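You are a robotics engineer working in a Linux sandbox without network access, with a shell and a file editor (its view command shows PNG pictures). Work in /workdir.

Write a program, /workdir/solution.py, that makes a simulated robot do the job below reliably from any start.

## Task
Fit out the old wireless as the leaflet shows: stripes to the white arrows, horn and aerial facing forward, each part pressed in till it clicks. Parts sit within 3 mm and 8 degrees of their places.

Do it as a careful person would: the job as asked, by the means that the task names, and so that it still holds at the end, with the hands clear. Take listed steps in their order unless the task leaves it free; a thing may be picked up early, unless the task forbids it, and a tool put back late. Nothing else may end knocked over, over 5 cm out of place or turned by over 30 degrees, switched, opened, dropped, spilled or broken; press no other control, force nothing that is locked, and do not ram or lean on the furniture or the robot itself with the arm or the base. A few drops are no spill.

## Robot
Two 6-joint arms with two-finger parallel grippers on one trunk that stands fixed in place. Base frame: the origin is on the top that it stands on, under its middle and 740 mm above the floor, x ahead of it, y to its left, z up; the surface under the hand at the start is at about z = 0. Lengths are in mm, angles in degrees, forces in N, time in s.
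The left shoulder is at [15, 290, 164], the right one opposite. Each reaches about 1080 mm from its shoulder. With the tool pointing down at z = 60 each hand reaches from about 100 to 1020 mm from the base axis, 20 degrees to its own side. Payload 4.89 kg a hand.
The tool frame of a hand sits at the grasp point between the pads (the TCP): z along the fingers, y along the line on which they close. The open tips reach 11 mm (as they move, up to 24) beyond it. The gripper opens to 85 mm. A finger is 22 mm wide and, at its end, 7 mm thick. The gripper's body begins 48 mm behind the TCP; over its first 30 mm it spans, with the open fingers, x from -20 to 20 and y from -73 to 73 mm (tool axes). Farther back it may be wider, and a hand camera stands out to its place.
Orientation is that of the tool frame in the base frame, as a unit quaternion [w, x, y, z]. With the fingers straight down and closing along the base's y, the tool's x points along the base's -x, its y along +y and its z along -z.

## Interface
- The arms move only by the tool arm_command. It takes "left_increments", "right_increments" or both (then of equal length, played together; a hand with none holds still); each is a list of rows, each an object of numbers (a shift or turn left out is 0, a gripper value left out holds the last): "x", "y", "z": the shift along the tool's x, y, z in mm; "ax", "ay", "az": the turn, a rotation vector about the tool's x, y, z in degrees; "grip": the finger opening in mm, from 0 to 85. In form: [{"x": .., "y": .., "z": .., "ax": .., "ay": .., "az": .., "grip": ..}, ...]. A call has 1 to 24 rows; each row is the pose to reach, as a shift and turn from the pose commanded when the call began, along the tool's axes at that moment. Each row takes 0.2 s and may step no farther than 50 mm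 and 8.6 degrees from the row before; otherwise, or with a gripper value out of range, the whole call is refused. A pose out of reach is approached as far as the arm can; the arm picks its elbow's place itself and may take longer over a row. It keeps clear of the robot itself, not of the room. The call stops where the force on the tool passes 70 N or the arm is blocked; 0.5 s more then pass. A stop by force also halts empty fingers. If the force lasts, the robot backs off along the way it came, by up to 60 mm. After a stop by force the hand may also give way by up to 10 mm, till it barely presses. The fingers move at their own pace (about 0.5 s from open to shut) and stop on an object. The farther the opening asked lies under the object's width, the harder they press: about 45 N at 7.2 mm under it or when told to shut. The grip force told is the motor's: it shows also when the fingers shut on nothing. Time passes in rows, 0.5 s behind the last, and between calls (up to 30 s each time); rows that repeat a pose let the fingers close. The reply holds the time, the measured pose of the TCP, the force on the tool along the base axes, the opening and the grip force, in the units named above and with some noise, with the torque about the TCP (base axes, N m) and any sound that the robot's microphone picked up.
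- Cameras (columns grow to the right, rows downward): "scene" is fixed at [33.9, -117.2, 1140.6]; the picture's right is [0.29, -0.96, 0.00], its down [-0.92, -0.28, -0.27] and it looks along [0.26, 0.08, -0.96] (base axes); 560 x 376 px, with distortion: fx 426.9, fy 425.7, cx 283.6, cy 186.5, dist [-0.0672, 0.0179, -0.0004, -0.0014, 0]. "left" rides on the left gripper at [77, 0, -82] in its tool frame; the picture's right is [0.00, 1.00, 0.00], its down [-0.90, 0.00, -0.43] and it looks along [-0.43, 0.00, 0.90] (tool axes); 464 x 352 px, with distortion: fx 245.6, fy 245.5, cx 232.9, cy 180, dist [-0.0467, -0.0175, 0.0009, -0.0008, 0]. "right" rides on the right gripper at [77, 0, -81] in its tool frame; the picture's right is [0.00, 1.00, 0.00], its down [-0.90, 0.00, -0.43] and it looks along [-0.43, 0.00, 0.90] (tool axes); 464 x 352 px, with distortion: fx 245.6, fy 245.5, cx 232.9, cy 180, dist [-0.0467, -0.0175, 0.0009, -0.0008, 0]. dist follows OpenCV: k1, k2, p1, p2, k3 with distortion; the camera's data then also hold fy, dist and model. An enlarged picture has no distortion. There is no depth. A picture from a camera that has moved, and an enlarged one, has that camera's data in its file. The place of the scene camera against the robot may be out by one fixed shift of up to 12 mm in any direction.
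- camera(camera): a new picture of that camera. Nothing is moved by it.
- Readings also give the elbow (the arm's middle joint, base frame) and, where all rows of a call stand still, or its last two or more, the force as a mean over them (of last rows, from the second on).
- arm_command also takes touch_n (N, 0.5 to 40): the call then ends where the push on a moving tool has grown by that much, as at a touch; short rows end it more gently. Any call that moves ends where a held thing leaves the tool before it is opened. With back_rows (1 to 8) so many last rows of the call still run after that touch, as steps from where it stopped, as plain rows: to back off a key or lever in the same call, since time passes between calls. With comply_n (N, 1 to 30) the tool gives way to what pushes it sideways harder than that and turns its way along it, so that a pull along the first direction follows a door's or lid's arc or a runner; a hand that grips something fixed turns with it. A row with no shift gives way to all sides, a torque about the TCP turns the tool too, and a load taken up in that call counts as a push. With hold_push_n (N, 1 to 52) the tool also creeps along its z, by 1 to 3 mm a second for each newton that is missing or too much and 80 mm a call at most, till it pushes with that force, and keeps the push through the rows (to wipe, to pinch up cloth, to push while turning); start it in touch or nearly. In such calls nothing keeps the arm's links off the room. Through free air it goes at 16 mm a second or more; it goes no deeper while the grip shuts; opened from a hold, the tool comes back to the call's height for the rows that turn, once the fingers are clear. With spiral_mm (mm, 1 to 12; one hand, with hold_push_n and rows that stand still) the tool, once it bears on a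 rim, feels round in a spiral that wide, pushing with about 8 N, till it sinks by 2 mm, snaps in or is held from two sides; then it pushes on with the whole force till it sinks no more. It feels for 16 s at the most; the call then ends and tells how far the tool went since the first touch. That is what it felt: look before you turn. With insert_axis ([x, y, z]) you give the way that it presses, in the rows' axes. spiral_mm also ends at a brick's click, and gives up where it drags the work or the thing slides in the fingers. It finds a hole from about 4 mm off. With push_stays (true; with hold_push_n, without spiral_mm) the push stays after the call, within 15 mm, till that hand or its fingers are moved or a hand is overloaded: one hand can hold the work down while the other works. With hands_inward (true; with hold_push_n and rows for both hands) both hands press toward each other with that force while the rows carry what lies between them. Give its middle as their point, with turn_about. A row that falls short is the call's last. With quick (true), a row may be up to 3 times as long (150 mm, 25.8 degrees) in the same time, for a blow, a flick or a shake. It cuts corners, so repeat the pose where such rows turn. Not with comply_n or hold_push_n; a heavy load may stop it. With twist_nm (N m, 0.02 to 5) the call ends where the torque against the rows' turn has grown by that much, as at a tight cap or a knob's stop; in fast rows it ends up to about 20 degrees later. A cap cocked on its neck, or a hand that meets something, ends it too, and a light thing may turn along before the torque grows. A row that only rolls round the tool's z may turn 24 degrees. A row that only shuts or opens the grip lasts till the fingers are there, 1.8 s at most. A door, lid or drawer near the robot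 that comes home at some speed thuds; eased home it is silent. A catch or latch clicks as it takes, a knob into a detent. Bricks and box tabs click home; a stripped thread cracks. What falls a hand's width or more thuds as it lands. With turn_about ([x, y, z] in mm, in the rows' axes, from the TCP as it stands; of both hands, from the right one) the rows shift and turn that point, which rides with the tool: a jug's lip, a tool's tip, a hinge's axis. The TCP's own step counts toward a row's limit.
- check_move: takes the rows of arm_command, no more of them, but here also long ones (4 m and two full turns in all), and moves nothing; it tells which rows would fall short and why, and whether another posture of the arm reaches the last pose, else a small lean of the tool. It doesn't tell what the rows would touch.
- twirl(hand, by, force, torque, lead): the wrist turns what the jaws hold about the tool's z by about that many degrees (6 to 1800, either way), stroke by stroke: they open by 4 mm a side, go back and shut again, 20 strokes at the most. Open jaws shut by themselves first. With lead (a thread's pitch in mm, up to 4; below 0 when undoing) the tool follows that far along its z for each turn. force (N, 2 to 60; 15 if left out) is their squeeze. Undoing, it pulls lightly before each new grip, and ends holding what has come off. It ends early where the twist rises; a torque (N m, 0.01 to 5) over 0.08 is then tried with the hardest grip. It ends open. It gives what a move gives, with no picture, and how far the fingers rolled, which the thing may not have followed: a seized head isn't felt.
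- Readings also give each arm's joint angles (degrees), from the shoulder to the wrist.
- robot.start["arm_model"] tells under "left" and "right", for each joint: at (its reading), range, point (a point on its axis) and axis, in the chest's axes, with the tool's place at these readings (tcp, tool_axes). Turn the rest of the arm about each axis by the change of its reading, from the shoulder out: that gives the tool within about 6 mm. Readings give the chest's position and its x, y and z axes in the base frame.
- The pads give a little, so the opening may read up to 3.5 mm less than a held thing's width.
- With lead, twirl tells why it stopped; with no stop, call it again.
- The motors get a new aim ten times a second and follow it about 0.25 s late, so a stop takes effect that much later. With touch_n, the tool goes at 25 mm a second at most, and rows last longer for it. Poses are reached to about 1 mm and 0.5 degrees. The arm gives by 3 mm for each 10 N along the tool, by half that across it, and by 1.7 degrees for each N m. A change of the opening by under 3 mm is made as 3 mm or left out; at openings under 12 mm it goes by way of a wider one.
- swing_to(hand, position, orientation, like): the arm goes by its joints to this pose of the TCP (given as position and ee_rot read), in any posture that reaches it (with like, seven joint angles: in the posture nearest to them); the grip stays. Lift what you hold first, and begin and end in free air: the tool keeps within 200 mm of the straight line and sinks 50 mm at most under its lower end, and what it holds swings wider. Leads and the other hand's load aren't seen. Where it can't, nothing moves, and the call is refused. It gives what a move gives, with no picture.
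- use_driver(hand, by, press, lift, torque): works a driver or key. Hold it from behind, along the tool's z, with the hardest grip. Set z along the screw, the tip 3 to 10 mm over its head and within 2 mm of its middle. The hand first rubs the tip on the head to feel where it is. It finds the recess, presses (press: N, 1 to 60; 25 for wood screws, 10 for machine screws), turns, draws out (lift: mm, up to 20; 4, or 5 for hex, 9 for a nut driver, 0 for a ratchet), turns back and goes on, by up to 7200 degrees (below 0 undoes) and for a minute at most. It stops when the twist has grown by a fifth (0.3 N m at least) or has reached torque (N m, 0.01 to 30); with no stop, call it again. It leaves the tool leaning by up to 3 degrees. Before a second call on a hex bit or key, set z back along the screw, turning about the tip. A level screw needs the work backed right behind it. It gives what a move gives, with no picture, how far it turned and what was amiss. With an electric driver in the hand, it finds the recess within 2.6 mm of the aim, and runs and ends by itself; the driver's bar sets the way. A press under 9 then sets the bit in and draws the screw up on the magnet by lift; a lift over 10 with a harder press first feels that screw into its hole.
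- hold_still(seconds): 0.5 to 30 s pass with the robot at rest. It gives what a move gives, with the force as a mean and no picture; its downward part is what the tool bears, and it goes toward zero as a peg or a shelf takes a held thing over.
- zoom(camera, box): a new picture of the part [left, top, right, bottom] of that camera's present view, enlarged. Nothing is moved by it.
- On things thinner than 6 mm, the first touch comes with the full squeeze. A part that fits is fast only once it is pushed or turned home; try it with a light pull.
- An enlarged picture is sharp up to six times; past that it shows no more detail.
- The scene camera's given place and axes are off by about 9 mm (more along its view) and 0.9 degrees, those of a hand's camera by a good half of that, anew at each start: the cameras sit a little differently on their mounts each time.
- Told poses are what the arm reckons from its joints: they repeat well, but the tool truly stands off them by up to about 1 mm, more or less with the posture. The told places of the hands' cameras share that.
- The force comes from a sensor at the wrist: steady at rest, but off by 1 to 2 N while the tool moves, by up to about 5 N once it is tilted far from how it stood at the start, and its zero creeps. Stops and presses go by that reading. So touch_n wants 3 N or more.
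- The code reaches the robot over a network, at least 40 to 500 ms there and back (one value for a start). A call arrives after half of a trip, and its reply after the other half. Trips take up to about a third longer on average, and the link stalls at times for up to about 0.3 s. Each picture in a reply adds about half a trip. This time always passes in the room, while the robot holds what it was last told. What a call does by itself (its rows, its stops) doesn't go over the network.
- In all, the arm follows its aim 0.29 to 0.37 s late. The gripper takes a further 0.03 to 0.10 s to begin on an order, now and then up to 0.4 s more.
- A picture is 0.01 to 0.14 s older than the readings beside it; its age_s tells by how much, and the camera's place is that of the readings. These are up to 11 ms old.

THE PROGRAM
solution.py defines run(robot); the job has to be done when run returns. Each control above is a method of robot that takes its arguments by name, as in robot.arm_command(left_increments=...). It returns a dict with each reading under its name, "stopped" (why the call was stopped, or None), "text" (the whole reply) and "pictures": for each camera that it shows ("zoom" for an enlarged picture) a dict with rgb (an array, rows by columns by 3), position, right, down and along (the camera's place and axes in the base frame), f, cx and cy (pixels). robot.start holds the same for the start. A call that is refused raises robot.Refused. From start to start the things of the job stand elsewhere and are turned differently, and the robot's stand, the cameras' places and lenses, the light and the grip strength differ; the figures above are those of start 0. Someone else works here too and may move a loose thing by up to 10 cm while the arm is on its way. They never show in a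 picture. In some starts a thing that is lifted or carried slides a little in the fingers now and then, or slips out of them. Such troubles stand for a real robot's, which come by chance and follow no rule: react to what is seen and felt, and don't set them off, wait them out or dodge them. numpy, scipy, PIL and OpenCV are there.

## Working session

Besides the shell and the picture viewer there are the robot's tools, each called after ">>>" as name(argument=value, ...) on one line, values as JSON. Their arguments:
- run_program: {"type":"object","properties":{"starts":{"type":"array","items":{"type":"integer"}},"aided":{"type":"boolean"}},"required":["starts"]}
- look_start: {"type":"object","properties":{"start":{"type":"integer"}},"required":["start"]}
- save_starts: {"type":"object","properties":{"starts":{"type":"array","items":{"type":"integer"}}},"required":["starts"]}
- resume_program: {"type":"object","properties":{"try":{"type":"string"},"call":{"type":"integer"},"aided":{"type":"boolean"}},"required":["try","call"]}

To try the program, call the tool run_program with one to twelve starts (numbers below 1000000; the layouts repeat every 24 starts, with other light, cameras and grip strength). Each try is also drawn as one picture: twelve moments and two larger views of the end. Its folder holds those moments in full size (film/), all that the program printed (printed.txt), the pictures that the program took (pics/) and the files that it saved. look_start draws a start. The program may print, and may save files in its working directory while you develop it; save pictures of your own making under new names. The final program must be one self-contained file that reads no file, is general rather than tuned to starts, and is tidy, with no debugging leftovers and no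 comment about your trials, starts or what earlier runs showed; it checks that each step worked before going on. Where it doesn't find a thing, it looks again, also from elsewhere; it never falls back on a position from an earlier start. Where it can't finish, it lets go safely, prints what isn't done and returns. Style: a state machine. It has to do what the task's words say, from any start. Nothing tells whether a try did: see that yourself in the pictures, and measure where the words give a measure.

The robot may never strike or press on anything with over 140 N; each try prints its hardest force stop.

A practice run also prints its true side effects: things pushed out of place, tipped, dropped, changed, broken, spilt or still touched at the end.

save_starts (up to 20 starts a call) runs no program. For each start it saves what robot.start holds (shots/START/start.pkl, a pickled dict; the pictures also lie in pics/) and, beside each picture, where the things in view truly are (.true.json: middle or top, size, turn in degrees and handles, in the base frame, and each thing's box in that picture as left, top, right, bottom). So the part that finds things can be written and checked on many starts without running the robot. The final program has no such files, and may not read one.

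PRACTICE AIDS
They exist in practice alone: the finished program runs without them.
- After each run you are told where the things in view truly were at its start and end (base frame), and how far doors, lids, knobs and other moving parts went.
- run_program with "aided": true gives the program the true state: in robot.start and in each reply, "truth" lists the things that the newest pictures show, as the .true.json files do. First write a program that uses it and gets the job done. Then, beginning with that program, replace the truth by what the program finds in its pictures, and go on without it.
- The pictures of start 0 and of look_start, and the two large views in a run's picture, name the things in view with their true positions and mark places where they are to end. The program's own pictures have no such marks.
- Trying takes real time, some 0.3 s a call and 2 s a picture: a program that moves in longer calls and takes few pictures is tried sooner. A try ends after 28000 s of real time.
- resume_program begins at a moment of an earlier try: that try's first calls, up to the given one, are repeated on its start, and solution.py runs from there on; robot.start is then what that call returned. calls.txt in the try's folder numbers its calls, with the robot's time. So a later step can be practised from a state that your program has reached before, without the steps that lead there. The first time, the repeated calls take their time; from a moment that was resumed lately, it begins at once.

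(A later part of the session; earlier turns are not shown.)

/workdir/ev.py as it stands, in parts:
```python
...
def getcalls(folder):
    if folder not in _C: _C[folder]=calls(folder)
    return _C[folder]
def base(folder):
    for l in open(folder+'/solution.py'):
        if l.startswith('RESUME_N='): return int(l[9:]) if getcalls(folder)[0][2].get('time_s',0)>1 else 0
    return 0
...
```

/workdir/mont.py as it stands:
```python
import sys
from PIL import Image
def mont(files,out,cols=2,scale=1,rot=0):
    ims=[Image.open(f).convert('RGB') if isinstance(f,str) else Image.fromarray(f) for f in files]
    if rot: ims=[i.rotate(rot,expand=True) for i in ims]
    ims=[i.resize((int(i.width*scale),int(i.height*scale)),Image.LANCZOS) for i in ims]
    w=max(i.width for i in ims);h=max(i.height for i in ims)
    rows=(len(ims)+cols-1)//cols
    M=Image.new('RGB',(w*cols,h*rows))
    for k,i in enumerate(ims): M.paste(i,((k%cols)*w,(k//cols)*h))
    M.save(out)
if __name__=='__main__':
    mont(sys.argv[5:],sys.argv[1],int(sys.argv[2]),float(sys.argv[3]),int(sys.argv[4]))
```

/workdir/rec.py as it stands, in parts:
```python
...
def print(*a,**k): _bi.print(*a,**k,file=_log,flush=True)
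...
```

```bash
cd /workdir && cat src/l_sight.py; cat runs/016_start8/log.txt | tail -70
```

```text
# ---------------------------------------------------------------- looking at the parts

SURE, PROBABLE, LIKELY = 0.42, 0.33, 0.2
CLEAR_STRIPE = 0.5
CELLS = [np.array([x, side * y, 25.0]) for side in (1, -1) for x, y in ((240, 240), (440, 220), (440, 430), (240, 430))]
FAR_CELLS = [np.array([x, y, 25.0]) for x, y in ((560, 330), (540, 60), (330, 0), (200, 0), (540, -330))]
SLIPS = np.array([shift(x, 0, z) @ turn(Y, a) for x in (-10, -5, 0, 5, 10) for z in (-6, 0, 6, 12) for a in range(-90, 91, 6)])


def from_side(direction, target):
    """Rates camera poses by how squarely they look at a side of the target that faces in this direction."""
    return lambda cameras: 3 * unit(cameras[:, :3, 3] - target) @ direction


class Sight:
    """Finds the things on the table and follows them, in the hand too."""

    def __init__(self, rig, wireless, cloths):
        self.rig, self.world, self.set, self.cloths = rig, rig.world, wireless, cloths
        self.close_views, self.stripe, self.fitted, self.fitted_shape = [], 0.0, [], None

    def free_hands(self):
        return [hand for hand in self.rig.hands if not hand.load]

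    def sweep(self, cells, passes=2, distance=380):
        """Pictures of each cell of the table from above, from another side in each pass."""
        views = [[] for _ in cells]
        for first in range(0, len(cells), 4):
            for k in range(passes):
                for cell, seen in list(zip(cells, views))[first:first + 4][::(-1) ** k]:
                    whim = slant(self.world.dice.uniform(0, 360), 8)
                    seen.append(self.rig.seek_view(self.free_hands(), cell, 150, distance, overhead(seen, cell, whim), core=100))
        return sum(views, [])

    def sweep_round(self, point):
        return self.sweep([np.array([*np.clip(point[:2], (200, -480), (600, 480)), 30.0])], 3, 340)

    def view_of(self, part, place, hands, worth):
        middle, radius = apply(place, part.shape.middle), part.shape.reach + 14
        blockers = [(shape, at) for shape, at in self.world.standing([part]) if shape.distance(apply(inv(at), middle)) < 220]
        probes = apply(place, part.shape.skin_at[::len(part.shape.skin_at) // 14])
        return self.rig.seek_view(hands, middle, radius, 190 + 0.6 * radius, worth, 0.7 * radius, probes, blockers + self.cloths.beside(part, place))

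    def study(self, part, place):
        """Looks closely at a part that should lie at this place; gives where it is and how sure that is."""
        views, others, middle = [], self.world.standing([part]), apply(place, part.shape.middle)

        def measure(views):
            fits = [match(part, place, views, others, (6, 3.5, 2, 1.5))]
            if fits[0][1] < SURE + 0.1:
                leads = search(part, views, self.world, middle[:2] - 45, middle[:2] + 45, max(middle[2] + 20, 60))[:2]
                fits += [match(part, lead, views, others, (3, 1.5)) for lead, _ in leads]
            return max(((at, quality * at_rest(part, at, self.world), views) for at, quality in fits), key=lambda f: f[1])

        views.append(self.view_of(part, place, self.free_hands(), overhead([], middle)))
        views.append(self.view_of(part, place, self.free_hands(), novelty(views, middle)))
        best = measure(views)
        if LIKELY < best[1] < SURE:
            # Something may hide it from one side.
            worst = min(views, key=lambda view: agreement(part.shape, best[0], [view], others))
            away = from_side(unit((middle - worst.eye) * (1, 1, 0)) / 4, middle)
            last = self.view_of(part, place, self.free_hands(), lambda cameras: novelty(views, middle)(cameras) + away(cameras))
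            best = max(best, measure([view for view in views if view is not worst] + [last]), key=lambda f: f[1])
        self.close_views = best[2]
        return best[:2]

    def seek_stripe(self, part, place, views, hands):
        """Adds views of a valve till its stripe is clear, and gives the place turned to it, or else to the side that can't be seen."""
        others, tried = self.world.standing([part]), []
        while True:
            place, self.stripe, seen = find_stripe(part.shape, place, views, others)
            part.front_known = self.stripe > CLEAR_STRIPE
            if part.front_known and seen[0] > 0.6:
                return place
            base, normals = apply(place, (0, 0, 26)), slant(AROUND - 90, 90) @ place[:3, :3].T
            wanted = 1 / (0.4 + ndimage.uniform_filter1d(seen, 25, mode="wrap")) + 3 * (self.stripe > 0.35) * (AROUND == 0)
            wanted *= (normals[:, 2] > -0.35) * np.all([angle(normals, normal) > 40 for normal in tried], 0)
            if len(tried) == 3 or not wanted.any():
                return place if part.front_known else place @ turn(Z, AROUND[ndimage.uniform_filter1d(seen, 45, mode="wrap").argmin()])
            tried.append(normals[wanted.argmax()])
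            views.append(self.view_of(part, place, hands, from_side(unit(tried[-1] + 0.3 * Z), base)))

    def find(self, part, views, low=TABLE[0], high=TABLE[1], top=60.0, count=6):
        """Places the part by the first lead from these views that is sure or that a close look bears out."""
        tested = []
        for place, quality in search(part, views, self.world, low, high, top, count):
            middle = apply(place, part.shape.middle)
            if quality < 0.1 or len(tested) == 4:
                break
            if all(np.linalg.norm(middle - other) > 25 for other in tested):
                tested.append(middle)
                if quality < SURE + 0.16 or part.kind == "horn":
                    place, quality = self.study(part, place)
                if quality > (SURE if part.setbacks < 3 else PROBABLE):
                    part.place = place
                    return True
        return False

    def find_near(self, part, point):
        """Searches the table and the set's top round a point."""
        low, high = np.clip((point[:2] - 170, point[:2] + 170), *TABLE)
        return self.find(part, self.sweep_round(point), low, high, 130.0, 10)

    def fittings(self):
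        """The fitted parts as one shape in the set's frame, or None."""
        parts = [thing for thing in self.world.things if isinstance(thing, Part) and thing.seat is not None]
        if parts != self.fitted:
            pieces = [(colour, apply(part.seat, rings)) for part in parts for colour, rings in part.shape.pieces if colour != "other"]
            self.fitted, self.fitted_shape = parts, Shape(pieces, 2.0) if parts else None
        return self.fitted_shape

    def set_in(self, view, place=None):
        """Where the set seems to stand in this view, by its marks or else by the parts on it; None if neither show."""
        place, loads = self.set.place if place is None else place, [(h.load.shape, h.tool @ h.hold) for h in self.rig.hands if h.load]
        blockers = self.world.standing([self.set]) + loads
        seen, spots = settle_set([view], place, blockers, (6, 6, 0.7, 0.0005, 0.0005, 0.03), 3.5)
        if len(spots[0]) >= 5 or not self.fittings():
            return seen if len(spots[0]) >= 5 else None
        blockers = [(self.set.shape, place), *loads]
        seen, edges = fit(self.fittings(), place, [view], blockers, (7, 4, 2.5), (4, 4, 0.7, 0.03, 0.03, 0.7), wobbles=[0.05])
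        return seen if edges * np.sqrt(agreement(self.fittings(), seen, [view], blockers)) > PROBABLE else None

    def put_set(self, place):
        self.set.place = place
        for part in self.world.things:
            if isinstance(part, Part) and part.seat is not None:
                part.place = place @ part.seat

    def follow_set(self, hand):
        """Puts the set where the hand's camera shows it; tells whether it does."""
        seen = self.set_in(self.rig.look(hand))
        if seen is not None:
            self.put_set(seen)
        return seen is not None

    def relocate_set(self):
        """Looks at the set from above, and takes its new place if it has been moved."""
        views = self.sweep([self.set.place[:3, 3]])
        guesses = [self.set.place, flat_set(search_set(views[0])[0])]
        if self.fittings():
            places = np.array([shift(*at) @ self.set.place @ turn(Z, yaw) for at in level_grid((-108, -108), (109, 109), 0, 9.0).reshape(-1, 3) for yaw in range(-24, 25, 4)])
            guesses.append(places[cover(self.fittings(), places, views).argmax()])
        for guess in guesses:
            seen = [place for place in (self.set_in(view, guess) for view in views) if place is not None]
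            if seen:
                return self.put_set(flat_set(seen[0])) if gap(seen[0], self.set.place)[0] > 4 else None
        return None

    def own_view(self, hand, part, place):
        return self.rig.look(hand, apply(place, part.shape.middle), part.shape.reach + 14)

    def side_view(self, hand, views, front=0.7):
        """A view of the hand's load by the other camera, from a new side, set right by the set's marks if it shows them."""
        part, place = hand.load, hand.tool @ hand.hold
        middle = apply(place, part.shape.middle)

        def worth(cameras):
            sights = unit(cameras[:, :3, 3] - middle)
            across = np.min([np.linalg.norm(np.cross(sights, unit(view.eye - middle)), axis=1) for view in views], 0)
            value = 3 * across + 2 * np.minimum(np.abs(sights @ hand.tool[:3, 1]), 0.75) - 1.5 * np.abs(sights @ place[:3, 2])
            return value - front * (part.kind == "valve") * sights @ place[:3, 1]

        view = self.view_of(part, place, [hand.other], worth)
        seen = self.set_in(self.rig.look(hand.other))
        if seen is not None:
            view.correct(self.set.place @ inv(seen))
        return view

    def track(self, hand, views):
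        """Measures how the load sits in the hand; gives how sure that is.

        Only two views or more can tell that it has slid or swung between the fingers."""
        part, guess, others = hand.load, hand.tool @ hand.hold, self.world.standing()
        pivot = hand.tool @ shift(*apply(hand.hold, hand.site.at))

        def refit(start, sway=(4, 0.8, 4, 4, 8, 4)):
            return match(part, start, views, others, (5, 3, 2, 1.5), sway=sway, about=pivot, wobbles=[view.wobble(hand) for view in views])

        if len(views) == 1:
            place, quality = refit(guess, (2, 0.6, 2, 2, 3, 2))
        else:
            place, quality = refit(guess)
            slips = pivot @ SLIPS @ inv(pivot) @ guess
            for slip in slips[np.argsort(-cover(part.shape, slips, views))[:16:4]]:
                other, better = refit(slip)
                if better > quality + 0.04:
                    place, quality = other, better
        self.stripe = 0.0
        if quality > LIKELY:
            if part.kind == "valve" and part.front_known:
                turned, self.stripe, seen = find_stripe(part.shape, place, views, others, 30)
                self.stripe *= seen[0] > 0.2
                place = turned if self.stripe > CLEAR_STRIPE else place
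            hand.hold = inv(hand.tool) @ place
        return quality
   [475] height 0.7 off [0.2 0. ] w 25.2
     [476] heard: snap
   [480] check q0.67 d[0.1 0.4 0.1] r[-0.4  0.2  0.5] err[0.6 0.2 0.8] tilt 0/0 yaw -7/-6
[480 1256s] EXAMINE small knob
   [484] study small knob q0.45 at [ 242. -250.   23.] err[0.4 0.5 0. ] tilt 0/0 yaw 47/48
[484 1267s] PICK left site 0 depth 17 cost 2.0 lean 0 open 38 w 31.3
   [487] last look d[-0.2  0.  -0.3] r[-0.3 -0.1  0.3] err[ 0.2  0.3 -0.2] tilt 0/0 yaw 48/48
   [492] track 1v q0.38  d[0.3 0.1 0.3] r[0.1 0.1 0.1] err[0.5 0.1 0.1] tilt 0/0 yaw 48/48
[492 1285s] CARRY left site 0 depth 16 cost 0.8 lean 0 open 30 w 25.2
   [494] set True [-0.2 -0.5 -0.3] -0.02
   [496] set True [-0.   0.2  0.2] 0.06
   [501] track 2v q0.56  d[-0.1  0.4  0.2] r[-0.1 -0.3 -0.3] err[ 0.6  0.4 -0.2] tilt 0/1 yaw -7/-7
[501 1304s] PRESS 
   [506] height 0.8 off [-0.  -0.5] w 25.2
   [506] height 0.8 off [-0.  -0.5] w 25.2
   [506] height 0.8 off [-0.  -0.5] w 25.2
     [508] heard: snap
   [512] check q0.66 d[ 0.   0.3 -0.1] r[-0.4 -0.2 -2.2] err[0.1 0.1 0.8] tilt 0/0 yaw -7/-9
[512 1328s] EXAMINE large knob
   [518] study large knob q0.57 at [ 195. -421.   23.] err[ 0.3  0.1 -0.3] tilt 0/0 yaw -163/-163
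[518 1342s] PICK left site 4 depth 17 cost 2.7 lean 8 open 48 w 30.9
   [524] last look d[ 0.4 -0.4  0.6] r[-0.2  0.  -0.2] err[-0.2  0.3  0.2] tilt 0/0 yaw -163/-163
large knob: the fingers did not get hold of it
[528 1368s] RECOVER 
[529 1370s] REVIEW 
[536 1385s] EXAMINE large knob
   [542] study large knob q0.62 at [ 196. -420.   23.] err[0.8 0.6 0.3] tilt 0/0 yaw -163/-163
[542 1402s] PICK left site 1 depth 17 cost 2.7 lean 0 open 48 w 48.1
   [546] last look d[0.5 0.2 0. ] r[ 0. -0. -0.] err[0.3 0.3 0.3] tilt 0/0 yaw -163/-163
large knob: the fingers did not get hold of it
[550 1422s] RECOVER 
[551 1423s] REVIEW 
[560 1443s] EXAMINE large knob
   [566] study large knob q0.59 at [ 195. -420.   23.] err[0.5 0.8 0. ] tilt 0/0 yaw -163/-163
[566 1458s] PICK left site 0 depth 17 cost 2.9 lean 8 open 48 w 48.1
large knob: there is no free way
[576 1477s] RECOVER 
[577 1478s] EXAMINE large knob
   [582] study large knob q0.60 at [ 196. -421.   23.] err[0.6 0.3 0.4] tilt 0/0 yaw -163/-163
[582 1491s] PICK left site 0 depth 17 cost 2.8 lean 8 open 48 w 48.1
large knob: there is no free way
[593 1510s] RECOVER 
[594 1512s] EXAMINE large knob
   [599] study large knob q0.59 at [ 196. -421.   23.] err[ 0.7  0.2 -0. ] tilt 0/0 yaw -163/-163
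[599 1526s] PICK left site 0 depth 17 cost 2.9 lean 8 open 48 w 48.1
large knob: there is no free way
[609 1545s] RECOVER 
[610 1546s] EXAMINE large knob
   [615] study large knob q0.59 at [ 196. -421.   23.] err[0.9 0.3 0.3] tilt 0/0 yaw -163/-163
[615 1559s] PICK left site 0 depth 17 cost 2.8 lean 8 open 48 w 48.1
large knob: there is no free way
[625 1578s] RECOVER 
[626 1579s] EXAMINE large knob
   [631] study large knob q0.61 at [ 196. -421.   24.] err[0.8 0.1 0.6] tilt 0/0 yaw -163/-163
[631 1592s] PICK left site 0 depth 17 cost 2.7 lean 8 open 48 w 48.1
large knob: there is no free way
[641 1611s] RECOVER 
[642 1612s] EXAMINE large knob
   [647] study large knob q0.58 at [ 196. -421.   23.] err[0.8 0.2 0.3] tilt 1/0 yaw -165/-163
[647 1625s] PICK left site 0 depth 16 cost 2.9 lean 8 open 48 w 48.1
large knob: there is no free way
[657 1644s] RECOVER 
[658 1645s] EXAMINE large knob
   [663] study large knob q0.59 at [ 196. -421.   23.] err[0.7 0.3 0.2] tilt 0/0 yaw -163/-163
[663 1658s] PICK left site 0 depth 16 cost 2.8 lean 8 open 48 w 48.1
large knob: there is no free way
[673 1677s] GIVE_UP 
[673 1677s] FINISH 
[677 1688s] REPORT 
Not fitted: large knob, horn, aerial
```

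```bash
cd /workdir && cat cl.py; python cl.py 016_start8 518 529; python cl.py 016_start8 566 577; python cl.py 016_start7 252 264
```

```text
# list calls a..b of a run: python cl.py 014_start4 536 546
from dev import *
import ev
def lst(f,a,b,kind=None):
    C=ev.getcalls(f); B=ev.base(f)
    for k in range(a,b+1):
        n,kw,r=C[k-B]
        if n in('zoom','camera'):
            T=[t for t in r.get('truth',[]) if kind and kind in t['name'] and 'centre' in t]
            print(k,n,kw['camera'],[(np.round(t['centre']).tolist(),round(t['yaw']),t['tilt']) for t in T] if kind else ''); continue
        hs=[h for h in('left','right') if h+'_increments' in kw]
        for h in hs:
            rows=kw[h+'_increments']; o={k_:v for k_,v in kw.items() if 'incr' not in k_ and k_!='insert_axis'}; w,x,y,z=r[h+'_ee_rot']; R=Rotation.from_quat([x,y,z,w]).as_matrix()
            print(k,h[0],len(rows),rows[0] if 'grip' in rows[0] else '',o,f"t{r['time_s']:.0f}",r[h+'_position'],f"yaw{heading(R[:,1]):.1f} lean{angle(-R[:,2],Z):.1f}",'F',r[h+'_wrist_force'],'w',r[h+'_width'],r[h+'_finger_force'],(r['stopped'] or '')[:90],[l for l in r['text'].split('\n') if l.startswith('heard')] or '')
        if not hs: print(k,n,f"t{r['time_s']:.0f}",[l for l in r['text'].split('\n') if l.startswith('heard')] or '')
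if __name__=='__main__': lst('runs/'+sys.argv[1],int(sys.argv[2]),int(sys.argv[3]),*sys.argv[4:])
518 zoom right 
519 l 1 {'grip': 47.760000000000005} {} t1345 [358.8, -79.7, 154.1] yaw8.8 lean0.1 F [0.7, 0.8, -0.4] w 48.1 0.0  
520 r 17  {} t1350 [56.2, -156.1, 486.0] yaw30.7 lean0.4 F [1.5, -0.1, -0.2] w 34.9 0.0  
521 l 24  {} t1356 [208.1, -406.9, 100.2] yaw150.4 lean7.8 F [1.2, 1.2, 0.5] w 48.1 0.1  
522 l 2  {} t1357 [199.8, -410.8, 95.7] yaw151.9 lean7.7 F [1.7, -0.1, 0.3] w 48.1 0.1  
523 hold_still t1358 
524 zoom left 
525 l 4  {'touch_n': 8} t1361 [198.6, -414.0, 83.8] yaw151.9 lean7.5 F [1.5, 0.6, 1.5] w 48.1 0.1  
526 l 10  {'touch_n': 7} t1364 [196.3, -418.1, 50.5] yaw151.9 lean7.7 F [1.7, 0.3, 0.0] w 48.1 0.0  
527 hold_still t1365 
528 l 11  {'touch_n': 20} t1368 [199.9, -411.3, 105.4] yaw151.9 lean7.7 F [1.1, 0.5, -0.6] w 48.1 0.0  
529 hold_still t1370 
566 zoom left 
567 l 1 {'grip': 47.760000000000005} {} t1462 [226.9, -365.6, 110.9] yaw-29.9 lean20.1 F [1.6, 0.5, 0.6] w 48.1 0.0  
568 r 3  {} t1464 [51.1, -167.0, 654.1] yaw30.3 lean0.1 F [1.4, -0.5, -0.2] w 34.9 0.1  
569 l 14  {} t1467 [213.1, -427.3, 108.4] yaw29.2 lean7.0 F [-0.1, 1.0, 0.7] w 48.1 0.1  
570 hold_still t1468 
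571 l 3  {} t1470 [212.5, -427.9, 107.4] yaw29.2 lean7.0 F [0.4, 1.0, -0.2] w 48.1 0.0  
572 hold_still t1471 
573 l 3  {} t1472 [211.1, -427.3, 106.4] yaw29.7 lean7.2 F [0.7, 0.6, 0.3] w 48.1 0.0  
574 hold_still t1474 
575 l 3  {} t1475 [210.1, -427.7, 105.4] yaw29.6 lean7.2 F [-0.1, 0.8, 0.0] w 48.1 0.0  
576 hold_still t1477 
577 hold_still t1478 
252 hold_still t853 
253 r 3  {} t854 [232.0, 438.9, 100.1] yaw148.8 lean2.0 F [0.7, 0.2, -0.2] w 39.2 0.2  
254 hold_still t856 
255 r 3  {} t857 [232.0, 438.9, 100.1] yaw148.8 lean2.0 F [0.7, 0.2, -0.4] w 39.2 0.0  
256 hold_still t858 
257 zoom right 
258 r 5  {'touch_n': 8} t860 [232.0, 438.9, 100.1] yaw148.8 lean2.0 F [0.8, 0.4, -0.2] w 39.2 0.0  
259 hold_still t862 
260 r 13  {'touch_n': 7} t863 [232.2, 438.7, 99.0] yaw148.8 lean2.0 F [1.1, -0.5, -0.1] w 39.2 0.1  
261 hold_still t865 
262 r 11  {'touch_n': 20} t866 [232.1, 438.7, 100.5] yaw148.8 lean2.0 F [0.7, -0.3, -0.6] w 39.2 0.1  
263 hold_still t868 
264 hold_still t869 
```

```bash
cd /workdir && cat src/k_plan.py
```

```text
# ---------------------------------------------------------------- planning grasps

DEPTHS = (5.0, 10.0, 13.5, 16.5, 19.5)
HOVER = 12.0
STANDOFF = 55.0
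RUNS = (8, 17, 27, 40, STANDOFF)
RELEASE = 5.0
HANDOVER_COST = 1.6
REGRASP_COST = 9.0


class Grasp:
    """A hand's grip on a site, with the part's pose in the tool frame.

    The hand comes or goes at this opening along way (tool frame); seat is where this grip can set the part in."""

    def __init__(self, hand, site, hold, cost=0.0, opening=None, way=-Z, seat=None):
        self.hand, self.site, self.hold, self.cost, self.way, self.seat = hand, site, hold, cost, way, seat
        self.opening = site.width + 12 if opening is None else opening

    def tool(self, place, back=0.0):
        return place @ inv(self.hold) @ shift(*self.way * back)


def moved(tools, offsets):
    tools = tools.copy()
    tools[..., :3, 3] += offsets
    return tools


def swept(tools, ways, width, runs=RUNS):
    return np.concatenate([place_balls(moved(tools, ways * run), hand_balls(width)) for run in runs], 1)


def pinch(gaps, scale):
    """A cost that grows as a gap closes, and is endless where there is none."""
    return np.where(gaps > 0, 2.0 * np.exp(-np.maximum(gaps, 0) / scale), np.inf)


def site_grasps(part, site, up):
    """Tool poses in the part's frame at which the fingers close on the site alone, and their costs.

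    Among them are those that close square to up."""
    base = frame(-site.axis, np.cross(site.axis, up + (1e-3, 2e-3, 0)), site.at) if site.round else frame(-Z, site.axis, site.at)
    rolls = np.array([turn(Z, roll) for roll in range(0, 360, 15 if site.round else 180)])
    pitches = np.array([turn(Y, pitch) for pitch in np.arange(-180, 180, 7.5)])
    tools = (base @ rolls[:, None, None] @ pitches[:, None] @ np.array([shift(z=-depth) for depth in DEPTHS])).reshape(-1, 4, 4)
    balls = place_balls(tools, hand_balls(site.width))
    costs = site.cost + ((np.resize(DEPTHS, len(tools)) - 5) / 12) ** 3 + pinch(part.shape.gap(np.eye(4), balls[:, PAD_BALLS:]), 0.7)
    usable = np.isfinite(costs) & (part.shape.gap(np.eye(4), balls[:, :PAD_BALLS]) > -1.6)
    return tools[usable], costs[usable]


def free_ways(world, part, place, tools, width, opening, margin):
    """How the open hand best leaves the part at this place from each tool pose, and the cost of the tight spots on that way."""
    shut, wide = place_balls(tools, hand_balls(width)), place_balls(tools, hand_balls(opening))
    costs = pinch(np.minimum(world.room(shut, [part]) - 0.6, world.room(wide, [part]) - margin), 2.2)
    live = np.flatnonzero(np.isfinite(costs))
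    costs[live] += 0.5 * pinch(world.room(wide[live, PAD_BALLS:], [part]) - 1.5, 4)
    ways, best = np.zeros((len(tools), 3)), np.full(len(tools), np.inf)
    for extra, way in ((0.0, -tools[live, :3, 2]), (0.05, np.tile(Z, (len(live), 1)))):
        balls = swept(tools[live], way, opening)
        cost = extra + 0.5 * pinch(world.room(balls, [part]) - margin, 2.2) + pinch(part.shape.gap(place, balls) - 0.3, 0.7)
        better = cost < best[live]
        best[live[better]], ways[live[better]] = cost[better], way[better]
    return costs + best, ways


def arm_costs(world, hand, stations, width):
    """The cost of the arm's postures at stacks of tool poses that it passes one after the other."""
    solved = [hand.arm.joints(tools) for tools in stations]
    ok = np.all([ok & (np.abs(q - solved[0][0]).max(1, initial=0) < 45) for q, ok in solved], 0)
    costs = np.where(ok, 0.0, np.inf)
    if ok.any():
        gaps = np.min([world.arm_room(hand, q[ok], hand_balls(width)[PAD_BALLS:], hand.other.arm.tucked) for q, _ in solved], 0)
        slack = np.min([np.minimum(q[ok] - hand.arm.range[:, 0], hand.arm.range[:, 1] - q[ok]).min(1) for q, _ in solved], 0)
        costs[ok] = 0.5 * pinch(gaps - 2, 10) + 0.5 * pinch(slack - 3, 8)
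    return costs


def by_cost(grasps):
    return sorted((grasp for grasp in grasps if np.isfinite(grasp.cost)), key=lambda grasp: grasp.cost)


def pick_grasps(world, hands, part, place):
    """The grasps that can take the part from this place, best first."""
    found = []
    for site in part.sites:
        grasps, costs = site_grasps(part, site, place[2, :3])
        tools = place @ grasps
        costs += (angle(-tools[:, :3, 2], Z) / 70) ** 2 + 1.2 * np.abs(tools[:, 2, 1])
        tools, costs = tools[tools[:, 2, 2] < -0.25], costs[tools[:, 2, 2] < -0.25]
        wide, narrow = (free_ways(world, part, place, tools, site.width, min(site.width + spare, 85), 0.6) for spare in (13, 6))
        tight = narrow[0] + 0.8 < wide[0]
        costs += np.where(tight, narrow[0] + 0.8, wide[0])
        live = np.isfinite(costs)
        tools, costs, ways, spares = tools[live], costs[live], np.where(tight[:, None], narrow[1], wide[1])[live], np.where(tight, 6, 13)[live]
        costs += 0.5 * pinch(world.room(swept(tools, Z, site.width, RUNS[1::2]), [part]) - 0.6, 2.2)
        for hand in hands:
            totals = costs + arm_costs(world, hand, [tools, moved(tools, STANDOFF * ways), moved(tools, STANDOFF * Z)], site.width)
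            found += [Grasp(hand, site, inv(tools[k]) @ place, totals[k], min(site.width + spares[k], 85), ways[k] @ tools[k, :3, :3])
                      for k in np.argsort(totals)[:400]]
    return by_cost(found)


def seat_grasps(world, part, seats, grasps):
    """Those of the grasps that can set the part into one of the seats, with that seat and their way out, best first."""
    found, rise = [], (part.plunge + HOVER) * Z
    for hand, site in dict.fromkeys((grasp.hand, grasp.site) for grasp in grasps if grasp.site.firm):
        group = [grasp for grasp in grasps if grasp.hand is hand and grasp.site is site]
        local = inv(np.array([grasp.hold for grasp in group]))
        base = np.array([grasp.cost for grasp in group]) + (angle(-local[:, :3, 2], Z) / 45) ** 2 + np.abs(local[:, 2, 1]) + site.toll
        if part.kind == "valve":
            base += 0.5 * (angle((local @ CAMERA)[:, :3, 3] * (1, 1, 0), -Y) > 55)
        for seat in seats:
            k = np.argsort(base)[:min((local[:, 2, 2] < 0.05).sum(), 1500 // len(seats))]
            costs = base[k] + arm_costs(world, hand, [seat @ local[k], moved(seat @ local[k], rise)], site.width)
            k, costs = k[np.isfinite(costs)], costs[np.isfinite(costs)]
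            tight, ways = free_ways(world, part, seat, seat @ local[k], site.width, site.width + RELEASE, -0.6)
            k, costs, ways = (v[np.isfinite(tight)] for v in (k, costs + tight, ways))
            tools = seat @ local[k]
            costs += 0.5 * pinch(world.room(swept(tools, rise, site.width, (-0.06, 0.35, 0.7, 1.0)), [part]) - 0.3, 2.2)
            costs += 0.3 * arm_costs(world, hand, [moved(tools, STANDOFF * ways)], site.width)
            found += [Grasp(hand, site, group[i].hold, cost, site.width + RELEASE, way @ tool[:3, :3], seat) for i, cost, way, tool in zip(k, costs, ways, tools)]
    return by_cost(found)


def taker_grasps(world, hand, part, seats, up):
    """The grasps with which this hand could set the part in, were it handed over."""
    return seat_grasps(world, part, seats, [Grasp(hand, site, hold, cost) for site in part.sites if site.firm
                                            for tools, costs in [site_grasps(part, site, up)] for hold, cost in zip(inv(tools), costs)])


def crossings(part, giver, takers):
    """Those of the takers' grasps that can come and close while the giver holds the part, and let it go; best first."""
    found, tool = [], inv(giver.hold)[None]
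    holding, leaving = place_balls(tool, hand_balls(giver.site.width)), swept(tool, -tool[:, :3, 2], giver.site.width + 9, (0, *RUNS))
    for site in part.sites if part.shape.gap(np.eye(4), leaving)[0] > -0.5 else ():
        group = [taker for taker in takers if taker.site is site and angle(taker.hold[2, :3], giver.hold[2, :3]) > 55][:500]
        tools = inv(np.reshape([taker.hold for taker in group], (-1, 4, 4)))
        k = np.flatnonzero(ball_gap(place_balls(tools, hand_balls(site.width)), holding) > 2.2)[:60]
        coming = swept(tools[k], -tools[k, :3, 2], site.width + 11, (0, *RUNS))
        gaps = np.minimum(ball_gap(coming, holding), ball_gap(place_balls(tools[k], hand_balls(site.width)), leaving) + 1)
        costs = pinch(gaps - 2.2, 2.5) + pinch(part.shape.gap(np.eye(4), coming) - 0.5, 1.0)
        found += [Grasp(group[i].hand, site, group[i].hold, group[i].cost + cost, site.width + 11, seat=group[i].seat) for i, cost in zip(k, costs)]
    return by_cost(found)


MEETINGS = np.array([shift(x, y, z) @ frame(-slant(bearing, lean), X) @ turn(Z, roll)
                     for x, y, z in ((400, 0, 230), (400, 0, 300), (450, 90, 300), (450, -90, 300), (350, 0, 380), (470, 0, 400))
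                     for lean in (10, 30, 50, 70, 90) for bearing in range(0, 360, 30) for roll in range(0, 360, 30)])


def meeting(world, part, giver, taker):
    """A place in free air at which the part can pass from one grasp to the other, or None."""
    places = MEETINGS @ giver.hold
    solved = [grasp.hand.arm.joints(grasp.tool(places, back)) for back in (0, STANDOFF + 15) for grasp in (giver, taker)]
    k = np.flatnonzero(np.all([ok & (np.abs(q - solved[i % 2][0]).max(1) < 35) for i, (q, ok) in enumerate(solved)], 0))
    slack = np.min([np.minimum(q[k] - g.hand.arm.range[:, 0], g.hand.arm.range[:, 1] - q[k]).min(1, initial=99) for (q, _), g in zip(solved, 2 * (giver, taker))], 0)
    costs = pinch(slack, 10) + places[k, 2, 3] / 300 + (np.abs(solved[0][0][k] - giver.hand.q) @ JOINT_MM) / 2500
    order = np.argsort(costs)[:160]
    k, costs, bodies = k[order], costs[order], []
    for grasp, (q, _) in zip(2 * (giver, taker), solved):
        hand, ends = grasp.hand, np.concatenate([hand_balls(grasp.site.width + 11), place_balls(grasp.hold[None], part.balls[::4])[0]])
        costs += pinch(world.clearance(hand, q[k], hand.other.arm.tucked, ends) - TRAVEL_GAP + 4, 6)
        bodies.append((np.concatenate(hand.arm.link_balls(q[k]), 1), place_balls(hand.arm.tools(q[k]), hand_balls(85)[PAD_BALLS:])))
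    for i, j in ((0, 1), (1, 0), (0, 3), (3, 0), (2, 1), (1, 2)):
        costs += 0.3 * pinch(ball_gap(bodies[i][0], np.concatenate(bodies[j], 1)) - 14, 15)
    return places[k[costs.argmin()]] if np.isfinite(costs).any() else None


def plan_pick(world, hands, part, place, seats, shunned=()):
    """The best grasp for taking the part, with the cost of all that it takes to bring it into one of the seats.

    It is set in by the same hand, or after a handover, or else after it has been laid down and taken anew."""
    picks = pick_grasps(world, hands, part, place)
    for pick in picks:
        pick.cost += sum(1.5 for tool in shunned if np.less(gap(tool, pick.tool(place)), (12, 12)).all())
    picks, pairs = by_cost(picks), []
    if not picks or not seats:
        return next(iter(picks), None)
    best, cost = picks[0], picks[0].cost + REGRASP_COST
    for direct in seat_grasps(world, part, seats, picks)[:1]:
        best, cost = next(pick for pick in picks if pick.hold is direct.hold), direct.cost
    for hand in hands:
        mine = [pick for pick in picks if pick.hand is hand and pick.cost + HANDOVER_COST + 0.8 < cost]
        takers = taker_grasps(world, hand.other, part, seats, place[2, :3]) if mine else []
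        for site in part.sites:
            for pick in [pick for pick in mine if pick.site is site][:10]:
                pairs += [(pick.cost + taker.cost + HANDOVER_COST, pick, taker) for taker in crossings(part, pick, takers)[:1]]
    for total, pick, taker in sorted(pairs, key=lambda pair: pair[0])[:8]:
        if total < cost and meeting(world, part, Grasp(pick.hand, pick.site, pick.hold), taker) is not None:
            best, cost = pick, total
    best.cost = cost
    return best


def find_hindrance(world, hands, part, loose):
    """The loose part whose removal best frees this one, and that can itself be taken; or None."""
    options = []
    for other in loose:
        if other.shape.gap(other.place, place_balls(part.place[None], part.balls))[0] < 25:
            with world.giving_way([other], 99):
                freed = pick_grasps(world, hands, part, part.place)[:1]
            options += [(a.cost + b.cost, other) for a in freed for b in pick_grasps(world, hands, other, other.place)[:1]]
    return min(options, key=lambda option: option[0], default=(0, None))[1]


def plan_push(world, hands, part, cloths):
    """A push with shut fingers that brings a hemmed-in part into the open: the hand and its poses before and after, or None."""
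    place, middle, options = part.place, part.middle, []
    body = place_balls(shift(z=2.5)[None] @ place, part.balls)
    halo = np.array([(*(middle + 0.6 * (apply(place, site.at) - middle) + (site.width / 2 + 13) * slant(bearing, 90) + 6 * Z), 9)
                     for site in part.sites for bearing in range(0, 360, 30)])

    def tightness(balls, skip):
        return pinch(world.room(balls, [*skip, cloths]) - 0.5, 2.2) + np.clip(-world.room(balls, skip) / 5, 0, 2)

    for bearing in heading(place[:3, 2]) + np.arange(0, 360, 180 if part.kind == "valve" else 30):
        way, runs = slant(bearing, 90), np.arange(0, 85, 6.0)
        gaps = world.room(body + np.c_[runs[:, None] * way, 0 * runs][:, None], [part, cloths])
        free = np.cumprod(gaps > min(gaps[0], 0) - 1.2).astype(bool) & (runs > 10)
        line = middle - np.arange(0, 2 * part.shape.reach)[:, None] * way
        rear = line[np.flatnonzero(part.shape.distance(apply(inv(place), line)) < 4).max(initial=0)]
        tools = np.array([frame(-slant(toward, lean), way, rear - 13 * way - 5 * Z) @ turn(Z, roll) @ shift(z=-tip_reach(0))
                          for toward, lean in [(0, 0), *((b, a) for b in bearing + np.arange(0, 360, 45) for a in (15, 30))] for roll in range(0, 360, 90)])
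        costs = tightness(swept(tools, Z, 0, (0, *RUNS)), []) + (angle(-tools[:, :3, 2], Z) / 40) ** 2
        for run in runs[free][::-2]:
            ends = moved(tools, (run + 10) * way)
            room = np.minimum(world.room(halo[:, None] + (*(run * way), 0), [part]), 6).mean()
            totals = costs + tightness(swept(tools, way, 0, np.linspace(0, run + 10, 5)), [part]) - room + run / 60
            for hand in hands if np.all(np.abs(middle + run * way - (400, 0, 0))[:2] < (240, 520)) else ():
                total = totals + arm_costs(world, hand, [tools, ends, moved(tools, STANDOFF * Z)], 0)
                options.append((total.min(), hand, tools[total.argmin()], ends[total.argmin()]))
    best = min(options, key=lambda option: option[0], default=(np.inf,))
    return best[1:] if np.isfinite(best[0]) else None


def plan_thumb(world, hands, part):
    """The hand and the pose at which its shut fingers touch the top of an upright part, straight over its foot."""
    line = np.arange(part.shape.high[2], 0, -1)[:, None] * Z
    top = apply(part.place, line[(part.shape.distance(line) < 0.5).argmax()])
    tools = np.array([frame(-slant(bearing, lean), X, top) @ turn(Z, roll) @ shift(z=-tip_reach(0))
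                      for bearing, lean in [(0, 0), *((b, 15) for b in range(0, 360, 45))] for roll in range(0, 360, 30)])
    costs = pinch(world.room(swept(tools, Z, 0, (0, *RUNS)), [part]) - 1, 3) + angle(-tools[:, :3, 2], Z) / 15
    costs = np.array([costs + arm_costs(world, hand, [tools, moved(tools, STANDOFF * Z)], 0) for hand in hands])
    if not np.isfinite(costs).any():
        raise Setback("its top is out of reach")
    return hands[costs.min(1).argmin()], tools[costs.min(0).argmin()]


def plan_rest(world, hand, boards):
    """A tool pose at which the hand's load lies as low as it can on a bare spot of a board or of the table between them, or None."""
    part, fingers = hand.load, hand_balls(hand.site.width + 12)
    middle, corners = apply(hand.hold, part.shape.skin_at.mean(0)), apply(hand.hold, part.shape.corners)
    downs = slant(*np.mgrid[0:360:10, 0:86:5].reshape(2, -1))
    depths = np.maximum((corners @ downs.T).max(0), (fingers[:, :3] @ downs.T + fingers[:, 3:]).max(0) + 2)
    falls = depths - downs @ middle + angle(downs, Z) / 30 + 20 * (part.kind == "knob") * (downs @ hand.hold[:3, 2])
    disc = np.array([(*(r * slant(bearing, 90) + 50 * Z), 50) for r in (0, part.shape.reach - 20) for bearing in range(0, 360, 45)])
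    right, left = sorted(board.place[1, 3] for board in boards)
    spots = np.concatenate([level_grid((180, right), (601, left), 0, 30.0).reshape(-1, 3)]
                           + [apply(board.place, level_grid((-60, -90), (61, 91), 12, 30.0).reshape(-1, 3)) for board in boards])
    spots = spots[np.minimum(*(world.room(disc * scale + np.c_[spots, np.full(len(spots), -2)][:, None]) for scale in ((1, 1, 1, 1), (1.5, 1.5, 0.3, 0.3)))) > 0]
    for k in np.argsort(falls)[:60:3] if len(spots) else ():
        level = shift(z=depths[k] - downs[k] @ middle) @ inv(frame(-downs[k], Y, middle))
        tools = np.array([shift(*spot) @ turn(Z, yaw) @ level for spot in spots for yaw in range(0, 360, 30)])
        costs = arm_costs(world, hand, [tools, moved(tools, STANDOFF * Z)], hand.site.width) + np.linalg.norm(tools[:, :3, 3] - (420, 0, 0), axis=1) / 300
        costs += pinch(world.room(swept(tools, Z, hand.site.width + 12, (0, *RUNS[1::2]))) - 1, 2.2)
        if np.isfinite(costs).any():
            return tools[costs.argmin()]
    return None


def plan_carry(world, part, held, seats, handover_cost):
    """The best grasp for setting in a part that is held: the present one, or one of the other hand with the place to meet."""
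    best, place = next(iter(seat_grasps(world, part, seats, [held])), None), None
    if not best or best.cost > handover_cost + 1.2:
        takers = crossings(part, held, taker_grasps(world, held.hand.other, part, seats, held.hold[1, :3]))
        for taker in takers[:40:4]:
            if not best or taker.cost + handover_cost < best.cost:
                place = meeting(world, part, held, taker)
                if place is not None:
                    return taker, place
    return best, None
```

```bash
cd /workdir && cat > t43.py <<'E'
from dev import *
import ev,glob
C=ev.getcalls('runs/016_start8'); B=ev.base('runs/016_start8')
for k in (526,571): print(C[k-B][2]['text'][:1500]); print('---')
E
python t43.py; cat ev.py | head -60; cat rec.py
```

```text
time_s: 1363.6
left_position: [196.3, -418.1, 50.5]
left_ee_rot: [-0.057, -0.513, 0.856, -0.036]
left_wrist_force: [1.7, 0.3, 0.0]
left_torque: [-0.03, 0.21, -0.01]
left_width: 48.1
left_finger_force: 0.0
left_joint angles: [70.0, 53.9, 0.0, 55.9, 115.2, 84.3, 132.2]
left_elbow: [170.9, 95.1, 413.8]
left hand out of reach, approached as far as the arm can: row 8 (row 8: the arm would meet the robot's body; short by 3.0 mm and 0.0 degrees)
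right_position: [56.2, -156.1, 485.9]
right_ee_rot: [0.003, 0.495, 0.869, 0.001]
right_wrist_force: [1.6, 0.0, -0.2]
right_torque: [-0.01, 0.25, -0.04]
right_width: 34.9
right_finger_force: 0.2
right_joint angles: [60.6, -29.9, 0.0, 90.0, 60.2, 90.4, 119.9]
right_elbow: [-50.1, -601.1, 532.1]
left joints allow a turn about the tool's z of: [10.0, 0.0]
chest position: [-0.0, 0.1, 164.0]
chest axes: [[1.0, 0.0, 0.0], [0.0, 1.0, 0.0], [0.0, 0.0, 1.0]]
---
time_s: 1469.8
left_position: [212.5, -427.9, 107.4]
left_ee_rot: [-0.061, 0.506, 0.86, 0.006]
left_wrist_force: [0.4, 1.0, -0.2]
left_torque: [-0.14, 0.05, 0.03]
left_width: 48.1
left_finger_force: 0.0
left_joint angles: [69.8, 63.9, 0.0, 25.2, 83.1, 86.1, 8.6]
left_elbow: [185.1, 60.0, 351.1]
left hand out of reach, approached as far as the arm can: row 1 (row 1: the arm would meet the robot's body; short by 11.0 mm and 2.0 degrees)
right_position: [51.1, -167.0, 654.2]
right_ee_rot: [0.001, 0.498, 0.867, 0.0]
right_wrist_force: [1.2, -0.7, -0.5]
right_torque: [0.1, 0.19, -0.03]
right_width: 34.9
right_finger_force: 0.1
right_joint angles: [60.1, -14.9, 0.0, 49.8, 34.9, 90.1, 119.9]
right_elbow: [-0.0, -511.0, 575.0]
left joints allow a turn about the tool's z of: [180.0, -160.0]
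chest position: [-0.0, 0.1, 164.0]
chest axes: [[1.0, 0.0, 0.0], [0.0, 1.0, 0.0], [0.0, 0.0, 1.0]]
---
# events of a run: load(folder) -> list; views(e) rebuilds View objects; show(folder, [n...])
from dev import *
_C={}
def load(folder):
    out=[]
    with open(folder+'/events.pkl','rb') as f:
        while True:
            try: out.append(pickle.load(f))
            except EOFError: return out
def getcalls(folder):
    if folder not in _C: _C[folder]=calls(folder)
    return _C[folder]
def base(folder):
    for l in open(folder+'/solution.py'):
        if l.startswith('RESUME_N='): return int(l[9:]) if getcalls(folder)[0][2].get('time_s',0)>1 else 0
    return 0
def evviews(folder,e):
    C=getcalls(folder); out=[]; b=base(folder)
    for d in e['views']:
        p=decode(list(C[d['n']-b][2]['pictures'].values())[0]); v=View(p,NS(name=d['hand'],mount=np.eye(4),gains=d['gains']),d['robot']); v.place=d['place']; v.eye=v.place[:3,3]; v.n=d['n']; out.append(v)
    return out
PARTS={p.name:p for p in list_parts()}
SHAPES={**{n:p.shape for n,p in PARTS.items()},**{b.name:b.shape for b in list_boards()},'set':set_shape(),'leaflet':leaflet_shape(245)}
def others(e): return [(SHAPES[n],p) for n,p in e['others']]
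def truth(folder,n,kind,near):
    C=getcalls(folder); k=n-base(folder)
    while k>=0 and not C[k][2].get('truth'): k-=1
    T=[t for t in C[k][2].get('truth',[]) if kind in t['name'] and 'board' not in t['name'] and 'centre' in t]
    return min(T,key=lambda t:np.linalg.norm(near-t['centre'])) if T else None
def show(folder,ns,out='o.png',size=320,cols=4,which='after'):
    ims=[]
    for e in load(folder):
        if e['n'] in ns and (e['name']!='stripe'):
            for v in evviews(folder,e):
                im=draw(v,[(PARTS[e['part']].shape,e[which])],2,size,blockers=others(e)); cv2.putText(im,f"{e['n']} {v.hand.name[0]} q{e['q']:.2f}",(3,14),0,.5,(255,255,0),1); ims.append(im)
    sheet(ims,out,cols)
def sheet(ims,out='o.png',cols=4):
    while len(ims)%cols: ims.append(0*ims[0])
    cv2.imwrite(out,np.vstack([np.hstack(ims[i:i+cols]) for i in range(0,len(ims),cols)])[...,::-1])
def restore(folder,n):
    from offline import Fake
    st=int(folder.split('start')[1]); S=pickle.load(open(folder+'/states.pkl','rb'))[n]; C=getcalls(folder); robot=Fake(st%24 if st%24<12 else 0)
    robot.start=dict(C[0][2]); k=n-base(folder)
    while 'left_position' not in C[k][2]: k-=1
    robot.r=dict(C[k][2]); robot.r['pictures']={}
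    if 'arm_model' not in robot.start: robot.start['arm_model']=pickle.load(open('shots/0/start.pkl','rb'))['arm_model']
    for h in robot.h.values(): h.read(robot.r)
    F=Fitter(robot); F.rig.read(robot.r); F.leaflet.shape=leaflet_shape(245)
    for t,(p,seat,tr) in zip(F.world.things,S['things']): t.place,t.seat,t.traces=p,seat,tr
    for h,(m,g,l,si,ho) in zip(F.rig.hands,S['hands']):
        h.mount,h.gains,h.hold=m,g,ho
        if l is not None: h.load=F.parts[l]; h.site=h.load.sites[si]
    if S.get('cloth_at') is not None: F.cloths.shape=Heap(S['cloth_at'].astype(float),5.0)
    for p,k in zip(F.parts,S.get('known',[])): p.front_known=k
    F.part=None if S['part'] is None else F.parts[S['part']]
    return F
if __name__=='__main__': show('runs/'+sys.argv[1],list(map(int,sys.argv[2:])))
import pickle as _pk, time as _tm, traceback as _tb, base64 as _b64
import builtins as _bi
_log=open('log.txt','w')
def print(*a,**k): _bi.print(*a,**k,file=_log,flush=True)
np.set_printoptions(suppress=True,precision=1,linewidth=200)
class _Rec:
    def __init__(s,robot):
        s._r=robot; s.start=robot.start; s.Refused=robot.Refused; s._f=open('calls.pkl','wb'); s.n=globals().get('RESUME_N',0) if robot.start.get('time_s',0)>1 else 0; s._put('start',{},robot.start); s.t=robot.start.get('time_s',0); s.truth=[]
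    def _put(s,name,kw,r):
        r=dict(r); r['pictures']={k:dict(v,rgb=cv2.imencode('.png',v['rgb'])[1].tobytes()) for k,v in r.get('pictures',{}).items()}
        _pk.dump((name,kw,r),s._f); s._f.flush()
    def __getattr__(s,name):
        def call(**kw):
            r=getattr(s._r,name)(**kw); s.n+=1; s.t=r.get('time_s',s.t); s._put(name,kw,r); s.truth=r.get('truth') or s.truth
            st=r.get('stopped')
            if st: print(f'     [{s.n}] stop:',st.split(':',1)[-1].split(';')[0][:110].replace('the force on the tool changed by as much as was asked','touch'),[r[h+'_wrist_force'] for h in('left','right') if h+'_increments' in kw])
            for l in r['text'].split('\n'):
                if l.startswith('heard') or 'first touch' in l: print(f'     [{s.n}]',l[:200])
            return r
        return call
_ev=open('events.pkl','wb')
def _event(name,part,views,before,after,q):
    _pk.dump(dict(name=name,n=REC.n,part=part.name,before=before,after=after,q=q,others=[(t.name,t.place) for t in FIT.world.things if t.place is not None and t is not part and t.opaque],
        views=[dict(n=v.n,place=v.place,f=v.f,centre=v.centre,robot=v.robot,hand=v.hand.name,gains=v.hand.gains) for v in views]),_ev); _ev.flush()
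def _wrap(cls,name):
    def deco(f):
        old=getattr(cls,name); setattr(cls,name,lambda s,*a,**k: f(old,s,*a,**k))
    return deco
def _d(a,b,part):
    m=shift(*part.shape.middle); d=inv(a@m)@b@m; return f"d{d[:3,3]} r{Rotation.from_matrix(d[:3,:3]).as_rotvec(degrees=True)}"
def _true(part,place):
    c=apply(place,part.shape.middle); T=[t for t in REC.truth if part.kind in t['name'] and 'board' not in t['name'] and 'centre' in t]
    if not T: return ''
    t=min(T,key=lambda t:np.linalg.norm(c-t['centre'])); return f"err{c-t['centre']} tilt {angle(place[:3,2],Z):.0f}/{t['tilt']} yaw {heading(place[:3,0]):.0f}/{t['yaw']:.0f}"
@_wrap(Rig,'look')
def _(old,s,*a,**k): v=old(s,*a,**k); v.n=REC.n; return v
@_wrap(Sight,'study')
def _(old,s,part,place,*a,**k):
    r=old(s,part,place,*a,**k); _event('study',part,s.close_views,place,*r); print(f'   [{REC.n}] study {part.name} q{r[1]:.2f} at',apply(r[0],part.shape.middle).round(),_true(part,r[0])); return r
@_wrap(Sight,'seek_stripe')
def _(old,s,part,place,views,*a,**k):
    r=old(s,part,place,views,*a,**k); _event('stripe',part,views,place,r,s.stripe); print(f'   [{REC.n}] stripe {s.stripe:.2f} views {len(views)} elev {90-angle(-r[:3,1],Z):.0f}'); return r
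@_wrap(Sight,'find')
def _(old,s,part,*a,**k):
    r=old(s,part,*a,**k); print(f'   [{REC.n}] find {part.name}',part.middle.round() if r else None); return r
@_wrap(Sight,'track')
def _(old,s,hand,views,*a,**k):
    b=hand.tool@hand.hold; q=old(s,hand,views,*a,**k); p=hand.tool@hand.hold; _event('track',hand.load,views,b,p,q)
    print(f'   [{REC.n}] track {len(views)}v q{q:.2f}',f's{s.stripe:.2f}' if hand.load.kind=='valve' else '',_d(b,p,hand.load),_true(hand.load,p)); return q
@_wrap(Sight,'follow_set')
def _(old,s,hand):
    b=s.set.place; r=old(s,hand); d=inv(b)@s.set.place; print(f'   [{REC.n}] set',r,d[:3,3],round(heading(d[:3,0]),2)); return r
@_wrap(Fitter,'last_look')
def _(old,s,hand):
    b=s.part.place; old(s,hand); print(f'   [{REC.n}] last look',_d(b,s.part.place,s.part),_true(s.part,s.part.place))
@_wrap(Fitter,'height')
def _(old,s,hand): r=old(s,hand); print(f'   [{REC.n}] height {r:.1f} off',(inv(s.seat())@hand.tool@hand.hold)[:2,3],'w',hand.width); return r
@_wrap(Sight,'relocate_set')
def _(old,s):
    b=s.set.place; old(s); d=inv(b)@s.set.place; print(f'   [{REC.n}] relocate set',d[:3,3])
_match=match
def match(part,place,views,*a,**k):
    r=_match(part,place,views,*a,**k)
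    if part.seat is not None and len(views)==1: _event('check',part,views,place,*r); print(f'   [{REC.n}] check q{r[1]:.2f}',_d(place,r[0],part),_true(part,place))
    return r
def _state(F):
    return dict(n=REC.n,things=[(t.place,getattr(t,'seat',None),getattr(t,'traces',None)) for t in F.world.things],hands=[(h.mount,h.gains,h.load and F.parts.index(h.load),h.load and h.load.sites.index(h.site),h.hold) for h in F.rig.hands],
        part=F.part and F.parts.index(F.part),stripe=F.sight.stripe,cloth=np.packbits(F.cloths.filled),cloth_at=F.cloths.shape and F.cloths.shape.points.astype(np.int16),known=[p.front_known for p in F.parts])
def _more(F,S):
    if S.get('cloth_at') is not None:
        F.cloths.filled=np.unpackbits(S['cloth'])[:F.cloths.filled.size].reshape(F.cloths.filled.shape)>0; F.cloths.shape=Heap(S['cloth_at'].astype(float),5.0)
    else: F.cloths.place=None
    for p,k in zip(F.parts,S.get('known',[])): p.front_known=k
def run(robot):
    global REC,FIT
    REC=_Rec(robot); t0=_tm.process_time(); F=FIT=Fitter(REC); state=F.find_set; states={}
    if 'RESUME' in globals():
        S=_pk.loads(__import__('zlib').decompress(_b64.b64decode(RESUME))); F.leaflet.shape=leaflet_shape(245); state=getattr(F,S['state']); F.sight.stripe=S['stripe']
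        for t,(p,seat,tr) in zip(F.world.things,S['things']): t.place,t.seat,t.traces=p,seat,tr
        for h,(m,g,l,si,ho) in zip(F.rig.hands,S['hands']):
            h.mount,h.gains,h.hold=m,g,ho
            if l is not None: h.load=F.parts[l]; h.site=h.load.sites[si]
        F.part=None if S['part'] is None else F.parts[S['part']]
        _more(F,S)
        if 'RESUME_HOOK' in globals(): state=RESUME_HOOK(F) or state
    try:
        while state:
            nm=state.__name__; g=F.grasp; extra=''
            if nm in('choose','decide','survey','recover','inspect','scrutinise'): states[REC.n]=dict(_state(F),state=nm); _pk.dump(states,open('states.pkl','wb'))
            if nm in('pick','carry','hand_over'):
                T=g.tool(F.part.place if nm=='pick' else g.seat); extra=f"{g.hand.name} site {F.part.sites.index(g.site)} depth {apply(g.hold,g.site.at)[2]:.0f} cost {g.cost:.1f} lean {angle(-T[:3,2],Z):.0f} open {g.opening:.0f} w {g.hand.other.width if nm=='hand_over' else g.hand.width}"
            if nm not in('choose','decide','check','inspect','align','release'): print(f"[{REC.n} {REC.t:.0f}s] {nm.upper()} {F.part.name if F.part and nm in('examine','seek') else ''}{extra}")
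            if nm=='choose' and sum(p.seat is not None for p in F.parts)>=globals().get('STOP_AFTER',99): break
            state=F.step(state)
    except Exception: print(_tb.format_exc()); _bi.print(_tb.format_exc()[-300:])
    _bi.print('MB',__import__('resource').getrusage(0).ru_maxrss//1024,'cpu',round(_tm.process_time()-t0),'sim',REC.t,'calls',REC.n,'setbacks',[p.setbacks for p in F.parts],'fitted',sum(p.seat is not None for p in F.parts))
```

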